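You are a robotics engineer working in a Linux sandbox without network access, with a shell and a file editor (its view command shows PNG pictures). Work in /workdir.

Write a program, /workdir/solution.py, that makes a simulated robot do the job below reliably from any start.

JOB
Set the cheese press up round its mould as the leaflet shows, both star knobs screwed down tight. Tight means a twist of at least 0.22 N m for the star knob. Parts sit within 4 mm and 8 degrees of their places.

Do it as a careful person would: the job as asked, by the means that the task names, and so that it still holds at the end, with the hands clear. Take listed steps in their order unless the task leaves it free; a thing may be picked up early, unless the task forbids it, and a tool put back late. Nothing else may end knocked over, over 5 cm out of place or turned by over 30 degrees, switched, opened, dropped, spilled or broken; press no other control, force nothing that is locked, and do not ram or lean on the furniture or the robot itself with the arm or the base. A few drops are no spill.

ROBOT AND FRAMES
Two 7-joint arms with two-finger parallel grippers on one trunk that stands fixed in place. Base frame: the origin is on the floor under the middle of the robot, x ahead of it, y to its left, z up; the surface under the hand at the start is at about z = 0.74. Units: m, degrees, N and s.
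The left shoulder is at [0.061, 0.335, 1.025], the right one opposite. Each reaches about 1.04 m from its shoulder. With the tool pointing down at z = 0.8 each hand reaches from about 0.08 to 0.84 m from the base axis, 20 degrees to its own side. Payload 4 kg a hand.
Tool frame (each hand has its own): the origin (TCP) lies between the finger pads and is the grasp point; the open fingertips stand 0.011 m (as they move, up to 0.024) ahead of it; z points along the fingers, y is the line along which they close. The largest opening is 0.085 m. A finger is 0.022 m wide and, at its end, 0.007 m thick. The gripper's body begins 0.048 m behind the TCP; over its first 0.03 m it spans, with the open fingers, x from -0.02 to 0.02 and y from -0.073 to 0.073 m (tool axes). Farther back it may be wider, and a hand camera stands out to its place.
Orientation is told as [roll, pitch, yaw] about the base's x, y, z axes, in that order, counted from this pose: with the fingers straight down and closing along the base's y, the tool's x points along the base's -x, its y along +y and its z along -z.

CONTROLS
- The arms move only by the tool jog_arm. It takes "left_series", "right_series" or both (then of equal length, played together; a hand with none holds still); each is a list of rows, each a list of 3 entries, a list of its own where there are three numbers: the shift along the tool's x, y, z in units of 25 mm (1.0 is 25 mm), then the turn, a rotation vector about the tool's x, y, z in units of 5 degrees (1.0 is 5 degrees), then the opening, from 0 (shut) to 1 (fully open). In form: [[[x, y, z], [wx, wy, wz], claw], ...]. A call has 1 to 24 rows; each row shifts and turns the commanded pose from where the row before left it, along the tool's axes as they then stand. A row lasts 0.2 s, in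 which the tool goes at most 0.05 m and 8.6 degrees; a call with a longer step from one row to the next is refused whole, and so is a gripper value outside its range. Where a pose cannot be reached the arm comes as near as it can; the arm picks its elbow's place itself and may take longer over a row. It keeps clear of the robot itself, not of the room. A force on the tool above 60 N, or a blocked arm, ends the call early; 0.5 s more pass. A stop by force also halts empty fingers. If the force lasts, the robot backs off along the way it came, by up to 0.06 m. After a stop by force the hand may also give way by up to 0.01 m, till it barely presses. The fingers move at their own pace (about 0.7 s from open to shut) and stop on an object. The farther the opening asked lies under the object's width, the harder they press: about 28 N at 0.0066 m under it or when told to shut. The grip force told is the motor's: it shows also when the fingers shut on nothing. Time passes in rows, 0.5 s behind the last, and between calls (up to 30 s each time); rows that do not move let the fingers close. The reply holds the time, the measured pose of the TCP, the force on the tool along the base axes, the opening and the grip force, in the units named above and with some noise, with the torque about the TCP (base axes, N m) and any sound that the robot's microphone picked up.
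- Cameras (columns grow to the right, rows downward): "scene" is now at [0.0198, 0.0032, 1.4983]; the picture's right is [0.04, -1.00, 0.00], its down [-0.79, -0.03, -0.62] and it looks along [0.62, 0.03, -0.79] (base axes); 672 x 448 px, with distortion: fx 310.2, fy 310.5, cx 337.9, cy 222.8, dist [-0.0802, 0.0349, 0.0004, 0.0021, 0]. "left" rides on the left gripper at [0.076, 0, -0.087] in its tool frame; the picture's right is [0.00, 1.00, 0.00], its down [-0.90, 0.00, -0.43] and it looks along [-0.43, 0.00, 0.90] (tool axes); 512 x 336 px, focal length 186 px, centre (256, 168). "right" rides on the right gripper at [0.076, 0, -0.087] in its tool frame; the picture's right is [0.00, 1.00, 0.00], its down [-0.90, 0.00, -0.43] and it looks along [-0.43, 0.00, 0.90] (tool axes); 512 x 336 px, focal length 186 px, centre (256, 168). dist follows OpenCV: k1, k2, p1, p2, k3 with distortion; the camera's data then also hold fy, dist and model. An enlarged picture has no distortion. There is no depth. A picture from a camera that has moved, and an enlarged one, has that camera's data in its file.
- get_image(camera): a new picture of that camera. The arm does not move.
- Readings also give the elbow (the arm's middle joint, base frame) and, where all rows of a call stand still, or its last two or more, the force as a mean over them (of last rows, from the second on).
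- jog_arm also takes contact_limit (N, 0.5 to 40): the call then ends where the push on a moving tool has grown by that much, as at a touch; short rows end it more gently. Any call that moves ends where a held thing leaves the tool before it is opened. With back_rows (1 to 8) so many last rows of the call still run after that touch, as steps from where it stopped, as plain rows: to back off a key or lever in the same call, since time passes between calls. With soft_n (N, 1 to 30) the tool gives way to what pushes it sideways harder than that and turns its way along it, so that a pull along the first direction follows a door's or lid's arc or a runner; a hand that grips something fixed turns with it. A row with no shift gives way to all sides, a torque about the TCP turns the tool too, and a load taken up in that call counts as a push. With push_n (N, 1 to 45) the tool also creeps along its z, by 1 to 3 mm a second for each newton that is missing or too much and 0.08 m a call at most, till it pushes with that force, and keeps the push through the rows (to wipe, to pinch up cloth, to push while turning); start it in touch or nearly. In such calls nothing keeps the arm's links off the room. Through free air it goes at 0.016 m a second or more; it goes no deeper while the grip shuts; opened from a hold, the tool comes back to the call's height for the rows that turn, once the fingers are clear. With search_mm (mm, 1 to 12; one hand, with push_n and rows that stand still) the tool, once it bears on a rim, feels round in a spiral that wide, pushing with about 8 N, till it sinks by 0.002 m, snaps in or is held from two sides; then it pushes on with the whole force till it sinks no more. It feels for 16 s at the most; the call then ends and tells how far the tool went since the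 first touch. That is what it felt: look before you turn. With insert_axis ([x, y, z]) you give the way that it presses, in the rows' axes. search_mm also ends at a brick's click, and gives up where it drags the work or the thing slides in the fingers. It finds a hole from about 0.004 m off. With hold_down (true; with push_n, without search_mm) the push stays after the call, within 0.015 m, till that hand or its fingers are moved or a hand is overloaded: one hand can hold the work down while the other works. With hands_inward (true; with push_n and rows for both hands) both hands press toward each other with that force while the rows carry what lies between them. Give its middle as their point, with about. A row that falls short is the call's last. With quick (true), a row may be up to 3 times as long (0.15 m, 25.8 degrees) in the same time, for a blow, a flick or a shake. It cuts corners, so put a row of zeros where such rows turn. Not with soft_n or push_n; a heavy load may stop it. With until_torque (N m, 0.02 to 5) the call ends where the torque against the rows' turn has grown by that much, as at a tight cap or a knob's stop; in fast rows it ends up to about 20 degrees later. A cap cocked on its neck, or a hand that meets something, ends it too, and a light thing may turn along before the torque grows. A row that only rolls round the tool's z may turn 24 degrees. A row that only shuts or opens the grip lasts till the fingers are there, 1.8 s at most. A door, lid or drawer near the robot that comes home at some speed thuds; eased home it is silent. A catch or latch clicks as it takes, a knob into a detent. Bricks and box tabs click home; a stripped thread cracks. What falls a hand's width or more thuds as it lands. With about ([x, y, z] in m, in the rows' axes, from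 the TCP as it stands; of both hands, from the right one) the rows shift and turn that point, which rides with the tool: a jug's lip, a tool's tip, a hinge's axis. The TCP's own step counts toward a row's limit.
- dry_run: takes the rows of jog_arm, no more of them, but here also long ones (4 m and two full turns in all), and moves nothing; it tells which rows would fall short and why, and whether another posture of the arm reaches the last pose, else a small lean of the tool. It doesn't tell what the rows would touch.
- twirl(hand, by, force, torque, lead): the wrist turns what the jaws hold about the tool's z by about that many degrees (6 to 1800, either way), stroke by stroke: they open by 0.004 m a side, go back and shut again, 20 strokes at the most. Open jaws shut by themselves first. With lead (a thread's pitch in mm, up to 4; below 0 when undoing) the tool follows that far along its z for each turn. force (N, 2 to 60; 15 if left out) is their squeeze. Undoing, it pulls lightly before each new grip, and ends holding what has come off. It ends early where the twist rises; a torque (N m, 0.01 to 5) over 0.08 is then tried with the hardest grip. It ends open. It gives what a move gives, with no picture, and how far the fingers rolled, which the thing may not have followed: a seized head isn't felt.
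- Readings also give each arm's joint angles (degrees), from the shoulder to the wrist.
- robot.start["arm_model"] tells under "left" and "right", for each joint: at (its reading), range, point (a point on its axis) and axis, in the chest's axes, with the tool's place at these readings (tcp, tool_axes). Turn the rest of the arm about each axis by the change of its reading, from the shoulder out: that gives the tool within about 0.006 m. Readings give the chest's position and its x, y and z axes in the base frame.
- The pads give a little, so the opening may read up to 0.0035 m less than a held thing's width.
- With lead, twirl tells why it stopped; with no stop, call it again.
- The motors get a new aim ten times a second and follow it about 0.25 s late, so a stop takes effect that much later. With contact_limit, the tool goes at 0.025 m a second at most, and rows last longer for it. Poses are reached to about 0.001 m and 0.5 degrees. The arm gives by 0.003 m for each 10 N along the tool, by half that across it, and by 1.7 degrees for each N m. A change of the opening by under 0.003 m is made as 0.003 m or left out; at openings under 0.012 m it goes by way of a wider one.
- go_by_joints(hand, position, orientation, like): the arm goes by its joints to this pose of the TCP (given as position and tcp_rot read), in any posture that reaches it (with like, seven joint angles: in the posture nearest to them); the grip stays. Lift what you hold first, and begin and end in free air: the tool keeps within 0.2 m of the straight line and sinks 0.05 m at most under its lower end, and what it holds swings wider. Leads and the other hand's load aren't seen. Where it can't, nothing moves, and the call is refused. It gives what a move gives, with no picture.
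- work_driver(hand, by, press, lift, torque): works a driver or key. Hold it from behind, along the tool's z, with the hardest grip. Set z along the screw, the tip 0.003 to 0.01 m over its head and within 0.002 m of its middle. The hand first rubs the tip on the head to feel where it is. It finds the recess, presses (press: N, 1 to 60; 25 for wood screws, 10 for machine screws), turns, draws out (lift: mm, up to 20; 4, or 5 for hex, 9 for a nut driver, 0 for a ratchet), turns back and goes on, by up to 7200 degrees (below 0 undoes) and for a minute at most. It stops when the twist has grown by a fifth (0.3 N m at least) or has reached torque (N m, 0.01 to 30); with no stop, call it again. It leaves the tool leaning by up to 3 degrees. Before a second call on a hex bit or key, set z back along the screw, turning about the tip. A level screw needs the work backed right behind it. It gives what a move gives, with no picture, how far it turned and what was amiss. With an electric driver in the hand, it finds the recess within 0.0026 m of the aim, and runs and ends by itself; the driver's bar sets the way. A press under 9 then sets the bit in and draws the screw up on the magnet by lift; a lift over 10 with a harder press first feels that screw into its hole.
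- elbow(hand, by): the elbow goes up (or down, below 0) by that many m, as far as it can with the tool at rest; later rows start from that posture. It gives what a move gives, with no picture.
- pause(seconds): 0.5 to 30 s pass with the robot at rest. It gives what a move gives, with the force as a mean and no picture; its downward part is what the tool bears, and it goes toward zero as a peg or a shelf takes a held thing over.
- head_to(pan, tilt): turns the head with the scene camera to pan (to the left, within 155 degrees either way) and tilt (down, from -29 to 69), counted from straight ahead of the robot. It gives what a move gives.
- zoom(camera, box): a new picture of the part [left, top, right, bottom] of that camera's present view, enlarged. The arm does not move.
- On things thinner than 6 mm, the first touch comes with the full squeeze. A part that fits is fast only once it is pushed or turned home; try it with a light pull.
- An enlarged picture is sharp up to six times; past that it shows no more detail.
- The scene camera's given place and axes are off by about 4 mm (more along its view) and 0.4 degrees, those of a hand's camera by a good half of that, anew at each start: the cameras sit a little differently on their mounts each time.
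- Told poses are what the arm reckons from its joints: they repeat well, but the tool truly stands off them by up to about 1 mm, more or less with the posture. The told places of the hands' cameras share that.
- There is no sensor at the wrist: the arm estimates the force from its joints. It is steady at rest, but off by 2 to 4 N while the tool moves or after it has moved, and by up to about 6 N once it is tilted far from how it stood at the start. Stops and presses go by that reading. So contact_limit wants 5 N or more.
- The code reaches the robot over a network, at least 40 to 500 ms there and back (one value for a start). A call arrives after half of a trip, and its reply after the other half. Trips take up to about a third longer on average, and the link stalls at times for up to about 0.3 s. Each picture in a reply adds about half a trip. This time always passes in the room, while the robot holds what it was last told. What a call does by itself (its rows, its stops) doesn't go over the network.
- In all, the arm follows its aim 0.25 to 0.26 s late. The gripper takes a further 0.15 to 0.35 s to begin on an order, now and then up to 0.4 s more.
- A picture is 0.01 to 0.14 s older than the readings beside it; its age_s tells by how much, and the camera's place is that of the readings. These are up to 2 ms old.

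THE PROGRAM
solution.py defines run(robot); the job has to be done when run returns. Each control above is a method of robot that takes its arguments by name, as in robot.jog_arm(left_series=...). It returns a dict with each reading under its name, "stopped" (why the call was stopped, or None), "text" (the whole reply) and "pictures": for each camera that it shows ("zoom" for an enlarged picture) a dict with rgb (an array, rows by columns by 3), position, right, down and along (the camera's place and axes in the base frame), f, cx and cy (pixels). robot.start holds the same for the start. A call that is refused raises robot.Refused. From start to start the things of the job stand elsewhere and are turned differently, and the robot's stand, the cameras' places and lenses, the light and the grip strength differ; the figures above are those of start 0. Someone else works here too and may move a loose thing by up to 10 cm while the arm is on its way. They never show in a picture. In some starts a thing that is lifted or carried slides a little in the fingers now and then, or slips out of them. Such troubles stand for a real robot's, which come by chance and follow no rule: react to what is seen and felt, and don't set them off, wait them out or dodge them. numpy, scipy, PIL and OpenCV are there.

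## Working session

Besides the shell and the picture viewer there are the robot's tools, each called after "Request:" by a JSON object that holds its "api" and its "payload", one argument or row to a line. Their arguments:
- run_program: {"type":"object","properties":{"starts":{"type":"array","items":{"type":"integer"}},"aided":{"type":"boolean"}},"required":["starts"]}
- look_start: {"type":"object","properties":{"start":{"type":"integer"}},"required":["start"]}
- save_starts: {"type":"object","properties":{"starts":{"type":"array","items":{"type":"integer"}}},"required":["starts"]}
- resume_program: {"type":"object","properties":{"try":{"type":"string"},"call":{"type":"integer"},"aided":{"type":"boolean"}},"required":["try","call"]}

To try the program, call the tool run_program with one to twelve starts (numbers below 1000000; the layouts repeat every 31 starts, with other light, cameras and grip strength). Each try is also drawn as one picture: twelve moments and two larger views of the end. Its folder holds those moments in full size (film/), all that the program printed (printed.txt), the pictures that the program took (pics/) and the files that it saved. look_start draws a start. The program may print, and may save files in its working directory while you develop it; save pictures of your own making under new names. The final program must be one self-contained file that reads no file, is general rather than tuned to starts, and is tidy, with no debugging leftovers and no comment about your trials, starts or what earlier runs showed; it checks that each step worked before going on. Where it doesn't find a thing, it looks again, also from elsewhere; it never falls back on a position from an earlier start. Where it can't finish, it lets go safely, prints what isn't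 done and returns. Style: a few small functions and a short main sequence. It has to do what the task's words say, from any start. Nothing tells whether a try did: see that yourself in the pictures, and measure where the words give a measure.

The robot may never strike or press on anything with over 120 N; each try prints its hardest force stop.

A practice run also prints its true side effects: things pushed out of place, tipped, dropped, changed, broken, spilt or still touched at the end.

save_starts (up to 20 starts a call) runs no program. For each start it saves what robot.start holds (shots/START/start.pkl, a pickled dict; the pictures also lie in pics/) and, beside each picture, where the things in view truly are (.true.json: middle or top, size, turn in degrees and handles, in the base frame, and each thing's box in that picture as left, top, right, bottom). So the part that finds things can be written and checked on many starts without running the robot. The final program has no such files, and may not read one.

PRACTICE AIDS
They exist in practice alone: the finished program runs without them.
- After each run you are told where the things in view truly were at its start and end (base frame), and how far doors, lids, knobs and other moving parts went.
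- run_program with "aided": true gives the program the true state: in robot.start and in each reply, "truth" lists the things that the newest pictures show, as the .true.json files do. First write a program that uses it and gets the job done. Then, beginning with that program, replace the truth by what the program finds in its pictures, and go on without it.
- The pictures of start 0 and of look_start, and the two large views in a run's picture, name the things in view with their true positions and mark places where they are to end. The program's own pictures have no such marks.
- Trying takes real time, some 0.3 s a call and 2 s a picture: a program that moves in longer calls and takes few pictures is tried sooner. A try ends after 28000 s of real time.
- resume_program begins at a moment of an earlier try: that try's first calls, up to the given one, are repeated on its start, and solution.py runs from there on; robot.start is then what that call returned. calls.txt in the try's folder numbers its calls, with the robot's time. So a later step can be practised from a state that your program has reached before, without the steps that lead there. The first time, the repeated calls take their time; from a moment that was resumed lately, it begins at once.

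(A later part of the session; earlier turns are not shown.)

```bash
cd /workdir; ls dev; wc -l dev/*.py
```

```text
a_geom.py
b_view.py
build.sh
c_fit.py
cal006.pkl
d_parts.py
e1.py
e2.py
e3.py
e_arm.py
f_plan.py
fitdims.py
g_find.py
h_job.py
kl.sh
lg.sh
lib0.py
meas.py
mont.py
s.py
st.sh
state.py
t.py
u.py
undef.py
vm.py
x1.py
x2.py
x3.py
x4.py
x5.py
x6.py
x7.py
x8.py
xk.py
y_aided.py
z_dev.py
   152 dev/a_geom.py
   104 dev/b_view.py
    98 dev/c_fit.py
   142 dev/d_parts.py
    24 dev/e1.py
    31 dev/e2.py
    31 dev/e3.py
   200 dev/e_arm.py
   192 dev/f_plan.py
    35 dev/fitdims.py
   131 dev/g_find.py
   641 dev/h_job.py
    53 dev/lib0.py
    36 dev/meas.py
    12 dev/mont.py
     5 dev/s.py
     1 dev/state.py
     6 dev/t.py
    22 dev/u.py
    10 dev/undef.py
    12 dev/vm.py
    20 dev/x1.py
    31 dev/x2.py
    35 dev/x3.py
    11 dev/x4.py
    23 dev/x5.py
    21 dev/x6.py
    15 dev/x7.py
    43 dev/x8.py
    46 dev/xk.py
    70 dev/y_aided.py
    50 dev/z_dev.py
  2303 total
```

```bash
cd /workdir/dev; cat h_job.py
```

```text
# ---------------------------------------------------------------- the bench

@dataclass
class Step:
    """The part goes at x along the host, z above the base's underside, through a mouth at that height."""
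    part: Part
    host: Part
    x: float
    z: float
    mouth: float
    reached: bool = False

    def seat(self, base):
        x, y, _ = apply(self.host.pose, self.x * X)
        return frame((x, y, base.pose[2, 3] + self.z)) @ turn(heading(base.pose[:3, 0]) * Z)


class Bench:
    """The robot and all that it knows of the things on the table. Blanks are places where a part was sought in vain."""

    def __init__(self, robot):
        self.robot = robot
        self.arms = [Arm(robot, "left", 1), Arm(robot, "right", -1)]
        self.board, self.leaflet, self.base = make_board(), make_leaflet(), make_base()
        base, tray, mould, follower = self.base, make_tray(), make_mould(), make_follower()
        pale, self.top_bar, rods = make_bar("pale bar", 14, 4.37), make_bar("dark bar", 12, 5), (ROD_X, -ROD_X)
        self.steps = [Step(tray, base, 0, 20, 25),
                      Step(mould, tray, 0, 24.8, 28.5),
                      Step(follower, mould, 0, 54.3, 74.8),
                      Step(make_pusher(), follower, 0, 62.5, 86.3),
                      Step(pale, base, 0, 96.5, ROD_TOP),
                      *(Step(make_cup(), base, x, 110.5, ROD_TOP) for x in rods),
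                      *(Step(make_spring(), base, x, 114.5, ROD_TOP) for x in rods),
                      Step(make_pin(), pale, 0, 100.5, 110.5),
                      Step(self.top_bar, base, 0, 144.5, ROD_TOP),
                      *(Step(make_knob(), base, x, KNOB_SEAT + PITCH * TURNS, ROD_TOP) for x in rods)]
        self.things = [self.board, self.leaflet, base, *(step.part for step in self.steps)]
        self.seated, self.blanks, self.working, self.head_fix = [], [], None, np.eye(4)

    def others(self, *skipped):
        return [thing for thing in self.things if thing.pose is not None and thing not in skipped]

    def loose(self):
        return [step.part for step in self.steps if step.part not in self.seated]

    def use(self, arm):
        """Send the arm that worked last out of the way, unless it is this one."""
        if self.working not in (arm, None):
            travel(self.working, parked(self.working), self.others(self.working.load))
        self.working = arm
        self.arms.sort(key=lambda other: other is not arm)

    def shift(self, things, change):
        for thing in things:
            thing.pose = change @ thing.pose

    def shift_base(self, pose):
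        self.shift([self.base, *self.seated], pose @ inv(self.base.pose))

    def look(self, part, point=None, radius=None):
        """The working hand's close view of the part, or of a point in its axes."""
        point = part.middle if point is None else apply(part.pose, point)
        return self.working.look(point, radius or part.radius * .8 + 22).past(self.others(part, self.board), part)

    def look_at_base(self):
        return self.look(self.base, 30 * Z, 130)


def parked(arm):
    return hand_pose((300, 600 * arm.side, 1050), (0, 0, 0), -60 * arm.side)


def level(pose, z):
    return frame((*pose[:2, 3], z)) @ turn(heading(pose[:3, 0]) * Z)


def persist(bench, action, failure):
    """Call the action with the number of the attempt until it gets through."""
    bench.blanks = []
    for arm in bench.arms:
        arm.shunned = []
    for attempt in range(9):
        try:
            return action(attempt)
        except Trouble as trouble:
            print(f"Trying again: {trouble}.")
            note("TROUBLE", trouble)  #DEV
            bench.arms[0].shunned.append(bench.arms[0].pose)
    raise Trouble(failure)


# ---------------------------------------------------------------- looking

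def overview(bench):
    """What the head sees, with both arms out of its way."""
    bench.use(None)
    view = mosaic(bench.robot, "scene", bench.robot.start["pictures"]["scene"], 1100, -.32)
    view.pose = bench.head_fix @ view.pose
    return view


def side_views(bench):
    """What the hands see from high over their ends of the board."""
    for arm, along in product(list(bench.arms), (330, 90)):
        bench.use(arm)
        over = apply(bench.board.pose, (along * arm.side, 40, 330))
        travel(arm, within_reach(arm, hand_pose(over, (0, 0, 0), 90 * arm.side)), bench.others())
        view = mosaic(bench.robot, arm.name, arm.lens, 550, -.66)
        view.pose = arm.pose @ arm.mount
        yield view


def best_sighting(bench, part, views, known):
    """The part's likeliest pose in these views, or None."""
    def worth(sighting):
        middle = apply(sighting[1], part.height / 2 * Z)
        return sighting[0] - sum(.3 for name, blank in bench.blanks if name == part.name and np.linalg.norm(middle - blank) < 20)

    found = [sighting for view in views for sighting in sightings(part, view, bench.board, known)]
    if found: note("  survey", part.name, [(round(float(worth(f)), 2), apply(f[1], part.height / 2 * Z).round().tolist(), round(float(angle(f[1][:3, 2], Z)))) for f in [max(found, key=worth)]])  #DEV
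    return max(found, key=worth)[1] if found else None


def survey(bench, views, names, known):
    """Find the loose parts with these names; of two alike, the left one is used first."""
    known = [bench.leaflet, *bench.seated, *known]
    for name in names:
        parts = [part for part in bench.loose() if part.name == name]
        for part in parts:
            part.pose = best_sighting(bench, part, views, known)
            known += [part] * (part.pose is not None)
        poses = sorted((part.pose for part in parts if part.pose is not None), key=lambda pose: -pose[1, 3])
        for part, pose in zip_longest(parts, poses):
            part.pose = pose
    dev_shot("survey", views, [(thing.shape, thing.pose) for thing in bench.others()], 1)  #DEV


def go_round(bench, part, count):
    """Bring the nearer hand to one viewpoint after another round the part, and yield the number of each."""
    arm = min(bench.arms, key=lambda arm: np.linalg.norm(part.middle - arm.shoulder) - 60 * (arm is bench.working))
    bench.use(arm)
    number = 0
    for number, pose in enumerate(viewpoints(arm, part, bench.others(part), count, 75), 1):
        travel(arm, pose, bench.others())
        yield number
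    if not number:
        raise Trouble(f"the {part.name} is out of reach")


def follow_base(bench, views, reaches=(8, 24)):
    """Find the base, and with it all that is on it, near where it was, or else farther off."""
    base, before = bench.base, bench.base.pose
    for reach in reaches:
        guesses = [base.pose @ turn(by * Z) for by in sorted(spaced(-.75 * reach, .75 * reach, 3), key=abs)]
        pose, _ = locate(base.shape, guesses, views, grid((reach, reach, 0), 1), stiff((5, 5, .02), (.01, .01, 1)), tries=4)
        bench.shift_base(level(pose, BOARD))
        score = hits(base.shape, pose, views).mean()
        note("  base", score, difference(pose, before), reach)  #DEV
        if score > .4:
            break
    dev_shot("base", views, [(base.shape, pose)])  #DEV
    if score < .25:
        bench.shift_base(before)
        raise Trouble("the base is not where it was")


def measure_base(bench):
    follow_base(bench, [bench.look_at_base() for _ in go_round(bench, bench.base, 2)], (24, 8))


def sight_base(bench, view):
    pose = best_sighting(bench, bench.base, [view], [bench.leaflet])
    if pose is None:
        raise Trouble("the base is not to be seen")
    return level(pose, BOARD)


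def bedded(pose):
    """The pose set exactly flat on the table, the board or the board's rests, if it nearly is."""
    for z in (TABLE, BOARD, RESTS):
        if abs(pose[2, 3] - z) < 2.5 and angle(pose[:3, 2], Z) < 2.5:
            return level(pose, z)
    return pose


def inspect(bench, part):
    """Measure a part from close by, from two sides, or more if in doubt. A part on the press is measured with the base."""
    if part.pose is None:
        raise Trouble(f"the {part.name} is not to be seen")
    on_press = (np.abs(apply(inv(bench.base.pose), part.middle))[:2] < (100, 45)).all()
    views, wide, score = [], [], 0
    for number in go_round(bench, part, 4):
        views.append(bench.look(part))
        wide += [bench.look_at_base()] if on_press else []
        if number > 1:
            pose, score = identify(part, views)
            if score < .2 or score > .4 and (number > 2 or angle(pose[:3, 2], Z) < 45):
                break
    if len(views) == 1:
        pose, score = identify(part, views)
    note("inspect", part.name, score, len(views), pose[:3, 3], angle(pose[:3, 2], Z), apply(pose, part.height / 2 * Z) - part.middle)  #DEV
    dev_shot("see " + part.name, views, [(part.shape, pose)])  #DEV
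    if on_press:
        follow_base(bench, wide)
    if score < .33:
        bench.blanks.append((part.name, part.middle))
        part.pose = None
        raise Trouble(f"the {part.name} is not where it was expected")
    part.pose = bedded(pose)
    for other in bench.loose():
        if other in bench.others(part) and np.linalg.norm(other.middle - part.middle) < 14:
            other.pose = None


def unfold(arm, attempt):
    """Bring the arm into its working posture, and make sure of its camera."""
    calibrated = arm.calibrate()
    arm.move(nudged(arm.aim, (0, 50 * arm.side * (attempt > 0), max(1080 - arm.aim[2, 3], 0))))
    arm.call("go_by_joints", hand=arm.name, position=[.3, .6 * arm.side, 1.05], orientation=[0, 0, 90 * arm.side],
             like=[-40, 35, -35, 95, 20, 60, 90])
    if not (calibrated or arm.calibrate()):
        raise Trouble(f"the {arm.name} camera does not show its fingers")


def find_all(bench, attempt):
    """Find the board and the base, set the head's view true by them, and find the parts."""
    bench.robot.head_to(pan=(0, 6, -6)[attempt % 3], tilt=50 - 4 * (attempt // 3))
    bench.head_fix = np.eye(4)
    view = overview(bench)
    seen, contrast = find_board(view)
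    if contrast < .15:
        raise Trouble("the parts board is not to be seen")
    bench.board.pose = level(seen, TABLE)
    raw, view.pose = view.pose, bench.board.pose @ inv(seen) @ view.pose
    bench.leaflet.pose = find_leaflet(view, bench.board)
    bench.base.pose = sighted = sight_base(bench, view)
    measure_base(bench)
    bench.shift([view, bench.board, bench.leaflet], frame((bench.base.pose - sighted)[:3, 3]))
    bench.head_fix = view.pose @ inv(raw)
    note("board", contrast, bench.board.pose[:3, 3], heading(bench.board.pose[:3, 0]), bench.leaflet.pose[:3, 3], bench.base.pose[:3, 3])  #DEV
    survey(bench, [view], TONES, [make_plate(bench.base.pose)])


def find_again(bench, step, attempt):
    """After a trouble, find the base anew, and look for the part by turns on its seat and all over the table."""
    part = step.part
    if step.reached and part.pose is None:
        part.pose = step.seat(bench.base)
    try:
        measure_base(bench)
    except Trouble:
        bench.shift_base(sight_base(bench, overview(bench)))
        measure_base(bench)
    if not (step.reached and attempt % 2):
        survey(bench, [overview(bench)], TONES, [make_plate(bench.base.pose)])
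        if part.pose is None or bench.blanks and attempt % 4 in (0, 3):
            survey(bench, list(side_views(bench)), [part.name], [])


# ---------------------------------------------------------------- carrying

def take(bench, arm, part, tool):
    bench.use(arm)
    arm.width = opened(part)
    travel(arm, backed_off(tool, 35), bench.others())
    view = bench.look(part)
    pose, score = locate(part.shape, [part.pose], [view], grid((3, 3, 0), .7), stiff(1, .5))
    note("check", part.name, score, difference(pose, part.pose))  #DEV
    dev_shot("check " + part.name, [view], [(part.shape, pose)])  #DEV
    if score < .22:
        part.pose = None
        raise Trouble(f"the {part.name} is no longer there")
    if not arm.move(tool, step=5, contact_limit=8):
        raise Trouble(f"the fingers met something beside the {part.name}")
    arm.grip(part.width - 8)
    note("grip", part.name, arm.opening, arm.force, difference(arm.pose, tool))  #DEV
    if not max(part.width - 4, 1.2) < arm.opening < part.width + 5:
        raise Trouble(f"the fingers missed the {part.name}")
    arm.load, arm.hold, arm.source = part, inv(tool) @ part.pose, tool
    rise_clear(arm, bench.others(part))


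def measure_load(arm, doubt):
    """Find how the part sits between the fingers: as it was taken, slid along the upright and tipped, or anyhow.
    One view tells little of depth, so the freer fits have to suit it better, unless the others are in doubt."""
    def fit(tips, reach, spreads, axes):
        guesses = [held @ turn((x, y, 0)) for x, y in product(droops, tips)]
        return locate(shape, guesses, views, grid(reach, .6, axes), stiff(*spreads, axes), .8)[0]

    part, pinch = arm.load, frame((fingertip(arm.load.width) - 7) * Z)
    part.pose = arm.pose @ arm.hold
    spots = [(part.middle, part.radius + 9)]
    if part.spin == 180:
        spots = [(apply(part.pose, (x, 0, 10)), 32) for x in (0, 80 * np.sign(arm.hold[0, 0]))]
    views = [arm.look(*spot) for spot in spots]
    held, shape = views[0].tool @ pinch, part.shape.placed(inv(pinch) @ arm.hold)
    sight, upright = ((held @ turn(by * Y))[:3, :3] for by in (-38, heading(-held[2, [2, 0]])))
    droops, play, tips = (0, -2, 2, 4) if part.name == "tray" else (0,), 2 * (part.name == "tray"), (0, -4, 4, -8, 8, -13, 13, -18, 18)
    poses = [fit((0,), (2, play, 0), ((1, play + .05, .03), (play + .2, 2 if part.spin == 180 else .3 + play / 3, .5)), sight),
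             fit(tips, (0, play, 16), ((.04, play + .1, 1), (play + .7, 2, .7)), upright),
             fit(tips, (8, play, 12), ((1, play + .1, .5), (play + .7, 2, .7)), upright)]
    count = max(len(hits(shape, pose, views)) for pose in poses)
    worths = [evidence(shape, pose, views) / count + .24 for pose in poses]
    pose = poses[np.argmax(worths - np.array([0, .07, .25]) * (not doubt))]
    note("held", part.name, ["steady", "SLID", "ANY"][[p is pose for p in poses].index(True)], [(round(float(s), 2), difference(inv(held) @ p, np.eye(4)).round(1).tolist()) for p, s in zip(poses, worths)], arm.opening)  #DEV
    dev_shot("held " + part.name, views, [(shape, pose)])  #DEV
    dev_hold(arm, pinch)  #DEV
    if hits(shape, pose, views).mean() < .27:
        raise Trouble(f"the {part.name} has shifted in the fingers")
    arm.hold = inv(views[0].tool) @ pose @ inv(pinch) @ arm.hold
    part.pose = views[0].tool @ arm.hold


def measure_seat(bench, step):
    """Find the place that the held part is to go to."""
    host, views = step.host, [bench.look_at_base()]
    if step.mouth == ROD_TOP:
        near = ROD_X * np.sign(apply(inv(host.pose) @ bench.working.pose, 76 * X)[0])
        views.append(bench.look(host, (step.x or near, 0, ROD_TOP - 10), 26))
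    follow_base(bench, views)
    if host is not bench.base:
        views = [bench.look(host, min(host.height, 20) * Z, max(1.3 * step.part.radius, 36))]
        pose, score = locate(host.shape, [host.pose], views, grid((3, 3, 0), .6), stiff((2, 2, .02), .01))
        note("host", host.name, score, difference(pose, host.pose), apply(inv(bench.base.pose), pose[:3, 3]))  #DEV
        dev_shot("host " + host.name, views, [(host.shape, pose)])  #DEV
        host.pose = pose if score > .3 else host.pose
    return step.seat(bench.base)


def aimed(arm, tool, seat):
    """The tool pose near this one that puts the load exactly on the seat."""
    held = tool @ arm.hold
    tool = turn(unit(np.cross(held[:3, 2], seat[:3, 2])) * angle(held[:3, 2], seat[:3, 2])) @ tool
    if arm.load.spin == 180:
        tool = turn(((heading(seat[:3, 0]) - heading((tool @ arm.hold)[:3, 0]) + 90) % 180 - 90) * Z) @ tool
    return nudged(tool, seat[:3, 3] - (tool @ arm.hold)[:3, 3])


def lower(arm, goal, mouth):
    """Lower the load through a mouth that lies so far above the goal; gives the height where it was stopped."""
    arm.move(raised(goal, mouth + 20), raised(goal, mouth + 4), step=12)
    note("above", difference(arm.pose, raised(goal, mouth + 4)))  #DEV
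    heights = [mouth + 3]
    while heights[-1] > 0:
        heights.append(heights[-1] - (1 if heights[-1] > mouth - 6 else 1.3 if heights[-1] < 12 else 4))
    f0 = arm.force  #DEV
    arm.follow([raised(goal, height) for height in heights], contact_limit=6)
    note("lowered", difference(arm.pose, goal), f0, arm.force, arm.moment)  #DEV
    return arm.pose[2, 3] - goal[2, 3]


def feel_in(arm, goal):
    """Feel round for the opening that the load stands on; gives the height that is left."""
    arm.follow([arm.aim] * 2, push_n=6, search_mm=3, insert_axis=(-arm.pose[2, :3]).tolist())
    note("felt", difference(arm.pose, goal), arm.force, arm.moment)  #DEV
    return arm.pose[2, 3] - goal[2, 3]


def hover(arm, step, tool):
    """The tool pose over the seat from which the camera sees the seat's mouth past the load."""
    above, side = raised(tool, step.mouth - step.z + 28), unit(tool[:3, 0] * (1, 1, 0))
    sight = (tool @ MOUNT - tool @ arm.hold)[:3, 3]
    aside = 35 * X if step.part.spin == 180 else side * np.clip(32 - 28 * sight @ side / sight[2], 15, 40)
    return nudged(above, -aside) if step.mouth > 70 else above


def put(bench, arm, step, tool):
    part, mouth = step.part, step.mouth - step.z
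    for attempt in range(3):
        travel(arm, hover(arm, step, tool), bench.others(part))
        step.reached = True
        measure_load(arm, attempt == 2)
        goal = aimed(arm, tool, measure_seat(bench, step))
        height = lower(arm, goal, mouth)
        if height > 3 and (attempt or height < mouth - 12):
            height = feel_in(arm, goal)
        if -9 < height < 3:
            return let_go(arm)
        rise_clear(arm, bench.others(part))
    raise Trouble(f"the {part.name} does not go in")


def draw_off(arm):
    clear = backed_off(arm.aim, 25)
    arm.follow(arm.route([arm.aim, clear], 6) + arm.route([clear, raised(clear, 25)], 13) + [raised(clear, 25)] * 2)


def let_go(arm):
    part, arm.load = arm.load, None
    part.pose = arm.pose @ arm.hold
    arm.grip(opened(part))
    draw_off(arm)


def lay_down(bench, arm, tool):
    """Set the load down at that tool pose, or where it touches before."""
    rise_clear(arm, bench.others(arm.load))
    travel(arm, raised(tool, 35), bench.others(arm.load))
    if arm.move(raised(tool, 8), step=4, contact_limit=6):
        arm.move(tool, step=1.3, contact_limit=6)
    note("laid", difference(arm.pose, tool), arm.force)  #DEV
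    let_go(arm)


def free_hand(bench):
    """Put back whatever the working hand holds, and draw it clear."""
    arm = bench.working
    if arm and arm.load:
        lay_down(bench, arm, arm.source)
    elif arm:
        arm.grip(max(arm.opening, arm.width) + 8)
        rise_clear(arm, bench.others())


def drag(bench, arm, part, tool, shift):
    """Press shut fingers on the part and draw it along."""
    bench.use(arm)
    arm.width = 0
    travel(arm, raised(tool, 30), bench.others())
    arm.move(raised(tool, 1), step=5, contact_limit=8)
    arm.follow([arm.aim] * 6 + arm.route([arm.aim, nudged(arm.aim, shift)], 2.5), push_n=12)
    note("dragged", difference(arm.pose, tool), arm.force)  #DEV
    part.pose = nudged(part.pose, .7 * shift)
    draw_off(arm)


def make_handier(bench, part):
    """Turn the part over, or draw it out of a tight place, so that it can be taken better."""
    others = bench.others(part)
    places = resting_places(bench.arms, part, bench.board, others)
    if plan := 90 in part.tilts and plan_carry(bench.arms, part, side_pinches(part), places, 45, others):
        arm, part.pose, taking, putting = plan
        take(bench, arm, part, taking)
        lay_down(bench, arm, putting)
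    elif plan := plan_drag(bench.arms, part, others):
        drag(bench, plan[0], part, *plan[1:])
    else:
        raise Trouble(f"no way was found to take the {part.name}")
    inspect(bench, part)


def carry(bench, step):
    part = step.part
    for _ in range(4):
        seats = [(0, step.seat(bench.base))]
        if plan := plan_carry(bench.arms, part, part.grips, seats, step.mouth - step.z + 30, bench.others(part)):
            arm, part.pose, taking, putting = plan
            take(bench, arm, part, taking)
            return put(bench, arm, step, putting)
        make_handier(bench, part)
    raise Trouble(f"no way was found to carry the {part.name}")


def in_place(bench, step):
    """Whether the part is seen on its seat. What is on the rods may sit high or low while the pale bar is tipped."""
    inspect(bench, step.part)
    pose = step.part.pose = max(step.part.twins(), key=lambda pose: pose[2, 2])
    offset = pose[:3, 3] - step.seat(bench.base)[:3, 3]
    if np.linalg.norm(offset) < 40: note("placed", step.part.name, offset, angle(pose[:3, 2], Z))  #DEV
    aside, above = (6, 9.5) if step.x else (3.8, 3.8)
    return np.linalg.norm(offset[:2]) < aside and -15 < offset[2] < above and angle(pose[:3, 2], Z) < 8


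def assemble(bench, step):
    """Bring the part to its place, and see that it sits there."""
    def action(attempt):
        if attempt:
            free_hand(bench)
            find_again(bench, step, attempt)
        if not in_place(bench, step):
            carry(bench, step)
            if not in_place(bench, step):
                raise Trouble(f"the {part.name} does not sit right")

    part = step.part
    persist(bench, action, f"the {part.name} could not be put in its place")
    part.pose = level(part.pose, BOARD + step.z)
    bench.seated.append(part)


# ---------------------------------------------------------------- screwing down

def screwed(pose, pivot, by):
    return raised(swung(pose, pivot, by), -PITCH * by / 360)


class Screwing:
    """A hand at a knob, which it turns stroke by stroke. The angle is the hand's, within the arc open to it.
    The step's height follows the knob down its rod."""

    def __init__(self, bench, step):
        self.bench, self.step, self.knob, self.angle = bench, step, step.part, 0
        self.arm, first, self.arc = plan_strokes(bench.arms, self.knob, step.z - KNOB_SEAT, bench.others(self.knob))
        self.first = nudged(first, -self.knob.pose[:3, 3])
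        bench.use(self.arm)
        self.arm.width = opened(self.knob)
        travel(self.arm, backed_off(self.pose(0), 30), bench.others())
        self.look(0)
        if not self.arm.move(backed_off(self.pose(0), 25), self.pose(0), step=5, contact_limit=8):
            raise Trouble("the fingers met something beside the knob")

    def pose(self, angle):
        return nudged(turn(-angle * Z) @ self.first, self.knob.pose[:3, 3])

    def follow_knob(self, turned):
        """Find the knob, and shift the press with it; gives the knob's pose."""
        knob, views = self.knob, [self.bench.look(self.knob, radius=32)]
        guesses = [screwed(knob.pose, knob.middle, turned + by) for by in range(-30, 30, 10)]
        pose, score = locate(knob.shape, guesses, views, grid((8, 8, 1), .8), stiff((4, 4, 1), (.05, .05, 10)), tries=3)
        dev_shot("knob", views, [(knob.shape, pose)])  #DEV
        self.scores = [score, difference(pose, knob.pose)[:3]]  #DEV
        if score < .3:
            raise Trouble("the knob is not where it was")
        self.bench.shift_base(nudged(self.bench.base.pose, difference(pose, knob.pose)[:3] * (1, 1, 0)))
        return pose

    def follow_press(self):
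        """Find by how much the press has swung round the knob, clockwise."""
        bench, base, pivot = self.bench, self.bench.base, self.knob.middle
        shape = base.shape + bench.top_bar.shape.placed(inv(base.pose) @ bench.top_bar.pose)
        views, guesses = [bench.look_at_base()], [swung(base.pose, pivot, by) for by in sorted(range(-8, 20), key=abs)]
        pose, score = locate(shape, guesses, views, np.zeros((1, 3)), stiff((.7, .7, .02), (.01, .01, 1)), tries=3)
        dev_shot("press", views, [(shape, pose)])  #DEV
        self.scores.append(score)  #DEV
        if score < .2:
            raise Trouble("the press is not where it was")
        dragged = -difference(pose, base.pose)[5]
        bench.shift_base(swung(base.pose, pivot, dragged))
        return dragged

    def look(self, turned):
        """After the hand has turned so far, give the angles by which the press, and the knob on it, have gone along."""
        knob, pose = self.knob, self.follow_knob(turned)
        dragged = self.follow_press()
        went = turned - dragged + (30 - turned + dragged - difference(pose, knob.pose)[5]) % 60 - 30
        seen = pose[2, 3] - BOARD
        self.step.z = np.clip(self.step.z - PITCH * went / 360, seen - 2.5, seen + 1.8)
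        knob.pose = level(pose, BOARD + self.step.z)
        note("  knob", *self.scores, "drag", dragged, "went", went, "z", self.step.z)  #DEV
        return dragged, went

    def stroke(self, by, step):
        """Grip, turn and let go; gives how far the hand, the base and the knob went, and whether the twist ended it."""
        arm, knob = self.arm, self.knob
        start = self.angle if self.angle + by <= self.arc else 0
        arm.raise_elbow()
        if not arm.follow([self.pose(a) for a in spaced(self.angle, start, 8)] + [self.pose(start)]):
            raise Trouble("the hand could not turn back")
        arm.grip(0)
        if not -4 < arm.opening - knob.width < 4:
            raise Trouble("the fingers missed the knob")
        by, gripped = min(by, self.arc), self.pose(start)
        stopped = not arm.follow([screwed(gripped, knob.middle, a) for a in spaced(0, by, step)[1:]], until_torque=.55)
        turned = by / 2 - difference(arm.pose, swung(gripped, knob.middle, by / 2))[5]
        note("turned", turned, stopped, difference(arm.pose, screwed(gripped, knob.middle, turned))[:3], arm.force, arm.moment[2], arm.opening)  #DEV
        self.angle = start + turned
        arm.grip(opened(knob))
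        return turned, *self.look(turned), stopped

    def run_down(self):
        """Turn the knob briskly until it is just over the bar, or resists."""
        for _ in range(90):
            left = (self.step.z - KNOB_SEAT) / PITCH * 360 - 15
            if left < 20:
                return
            turned, dragged, went, stopped = self.stroke(left, 8)
            if abs(turned - went) > 22 or dragged > 4 or stopped and went < 6:
                return
        raise Trouble("the knob does not run down")

    def tighten(self):
        """Turn on in short strokes until the knob stands fast while the fingers slip on it, the twist stops
        the hand, or the whole press turns along; gives how far the knob went."""
        total = resisted = went = 0
        while resisted < 40:
            turned, dragged, went, stopped = self.stroke(14 if went > 4 else 8, 2)
            total += went
            resisted = 40 if dragged > 4 else 0 if went > 4 else resisted + (20 if stopped else max(turned, 1))
            if total > 1200:
                raise Trouble("the knob does not tighten")
        if self.step.z > KNOB_SEAT + 2:
            raise Trouble("the knob sticks above the bar")
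        return total


def screw_down(bench, attempt):
    """Run the first knob down to the bar, so that the bar stays level, and tighten both by turns until neither gives."""
    first, second = bench.steps[-2:]
    if attempt:
        free_hand(bench)
        for step in (first, second):
            bench.seated = [part for part in bench.seated if part is not step.part]
            assemble(bench, step)
    hand = Screwing(bench, first)
    hand.run_down()
    draw_off(hand.arm)
    for visit, step in enumerate([second, first] * 3):
        hand = Screwing(bench, step)
        hand.run_down()
        went = hand.tighten()
        draw_off(hand.arm)
        note("TIGHT", visit, went)  #DEV
        if visit and went < 10:
            return
    raise Trouble("the knobs do not stay tight")


# ---------------------------------------------------------------- the job

def withdraw(bench, attempt):
    free_hand(bench)
    bench.use(None)


def set_up_press(bench):
    for arm in bench.arms:
        persist(bench, partial(unfold, arm), f"the {arm.name} arm could not be made ready")
    persist(bench, partial(find_all, bench), "the press was not found")
    save_state(bench, "ready")  #DEV
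    for step in bench.steps:
        assemble(bench, step)
        save_state(bench, step.part.name)  #DEV
    persist(bench, partial(screw_down, bench), "the knobs could not be tightened")


def run(robot):
    robot = Counted(robot)  #DEV
    bench = Bench(robot)
    try:
        set_up_press(bench)
        print("The press is set up and both knobs are tight.")
        note("DONE")  #DEV
    except Trouble as trouble:
        missing = ", ".join(part.name for part in bench.loose()) or "none"
        print(f"Not done: {trouble}. The knobs are not tight. Parts not in place: {missing}.")
        note("FAILED", trouble)  #DEV
    with suppress(Trouble):
        persist(bench, partial(withdraw, bench), "the hands are not clear")
    print("real", time.time() - DEV["t0"], "cpu", time.process_time())  #DEV
```

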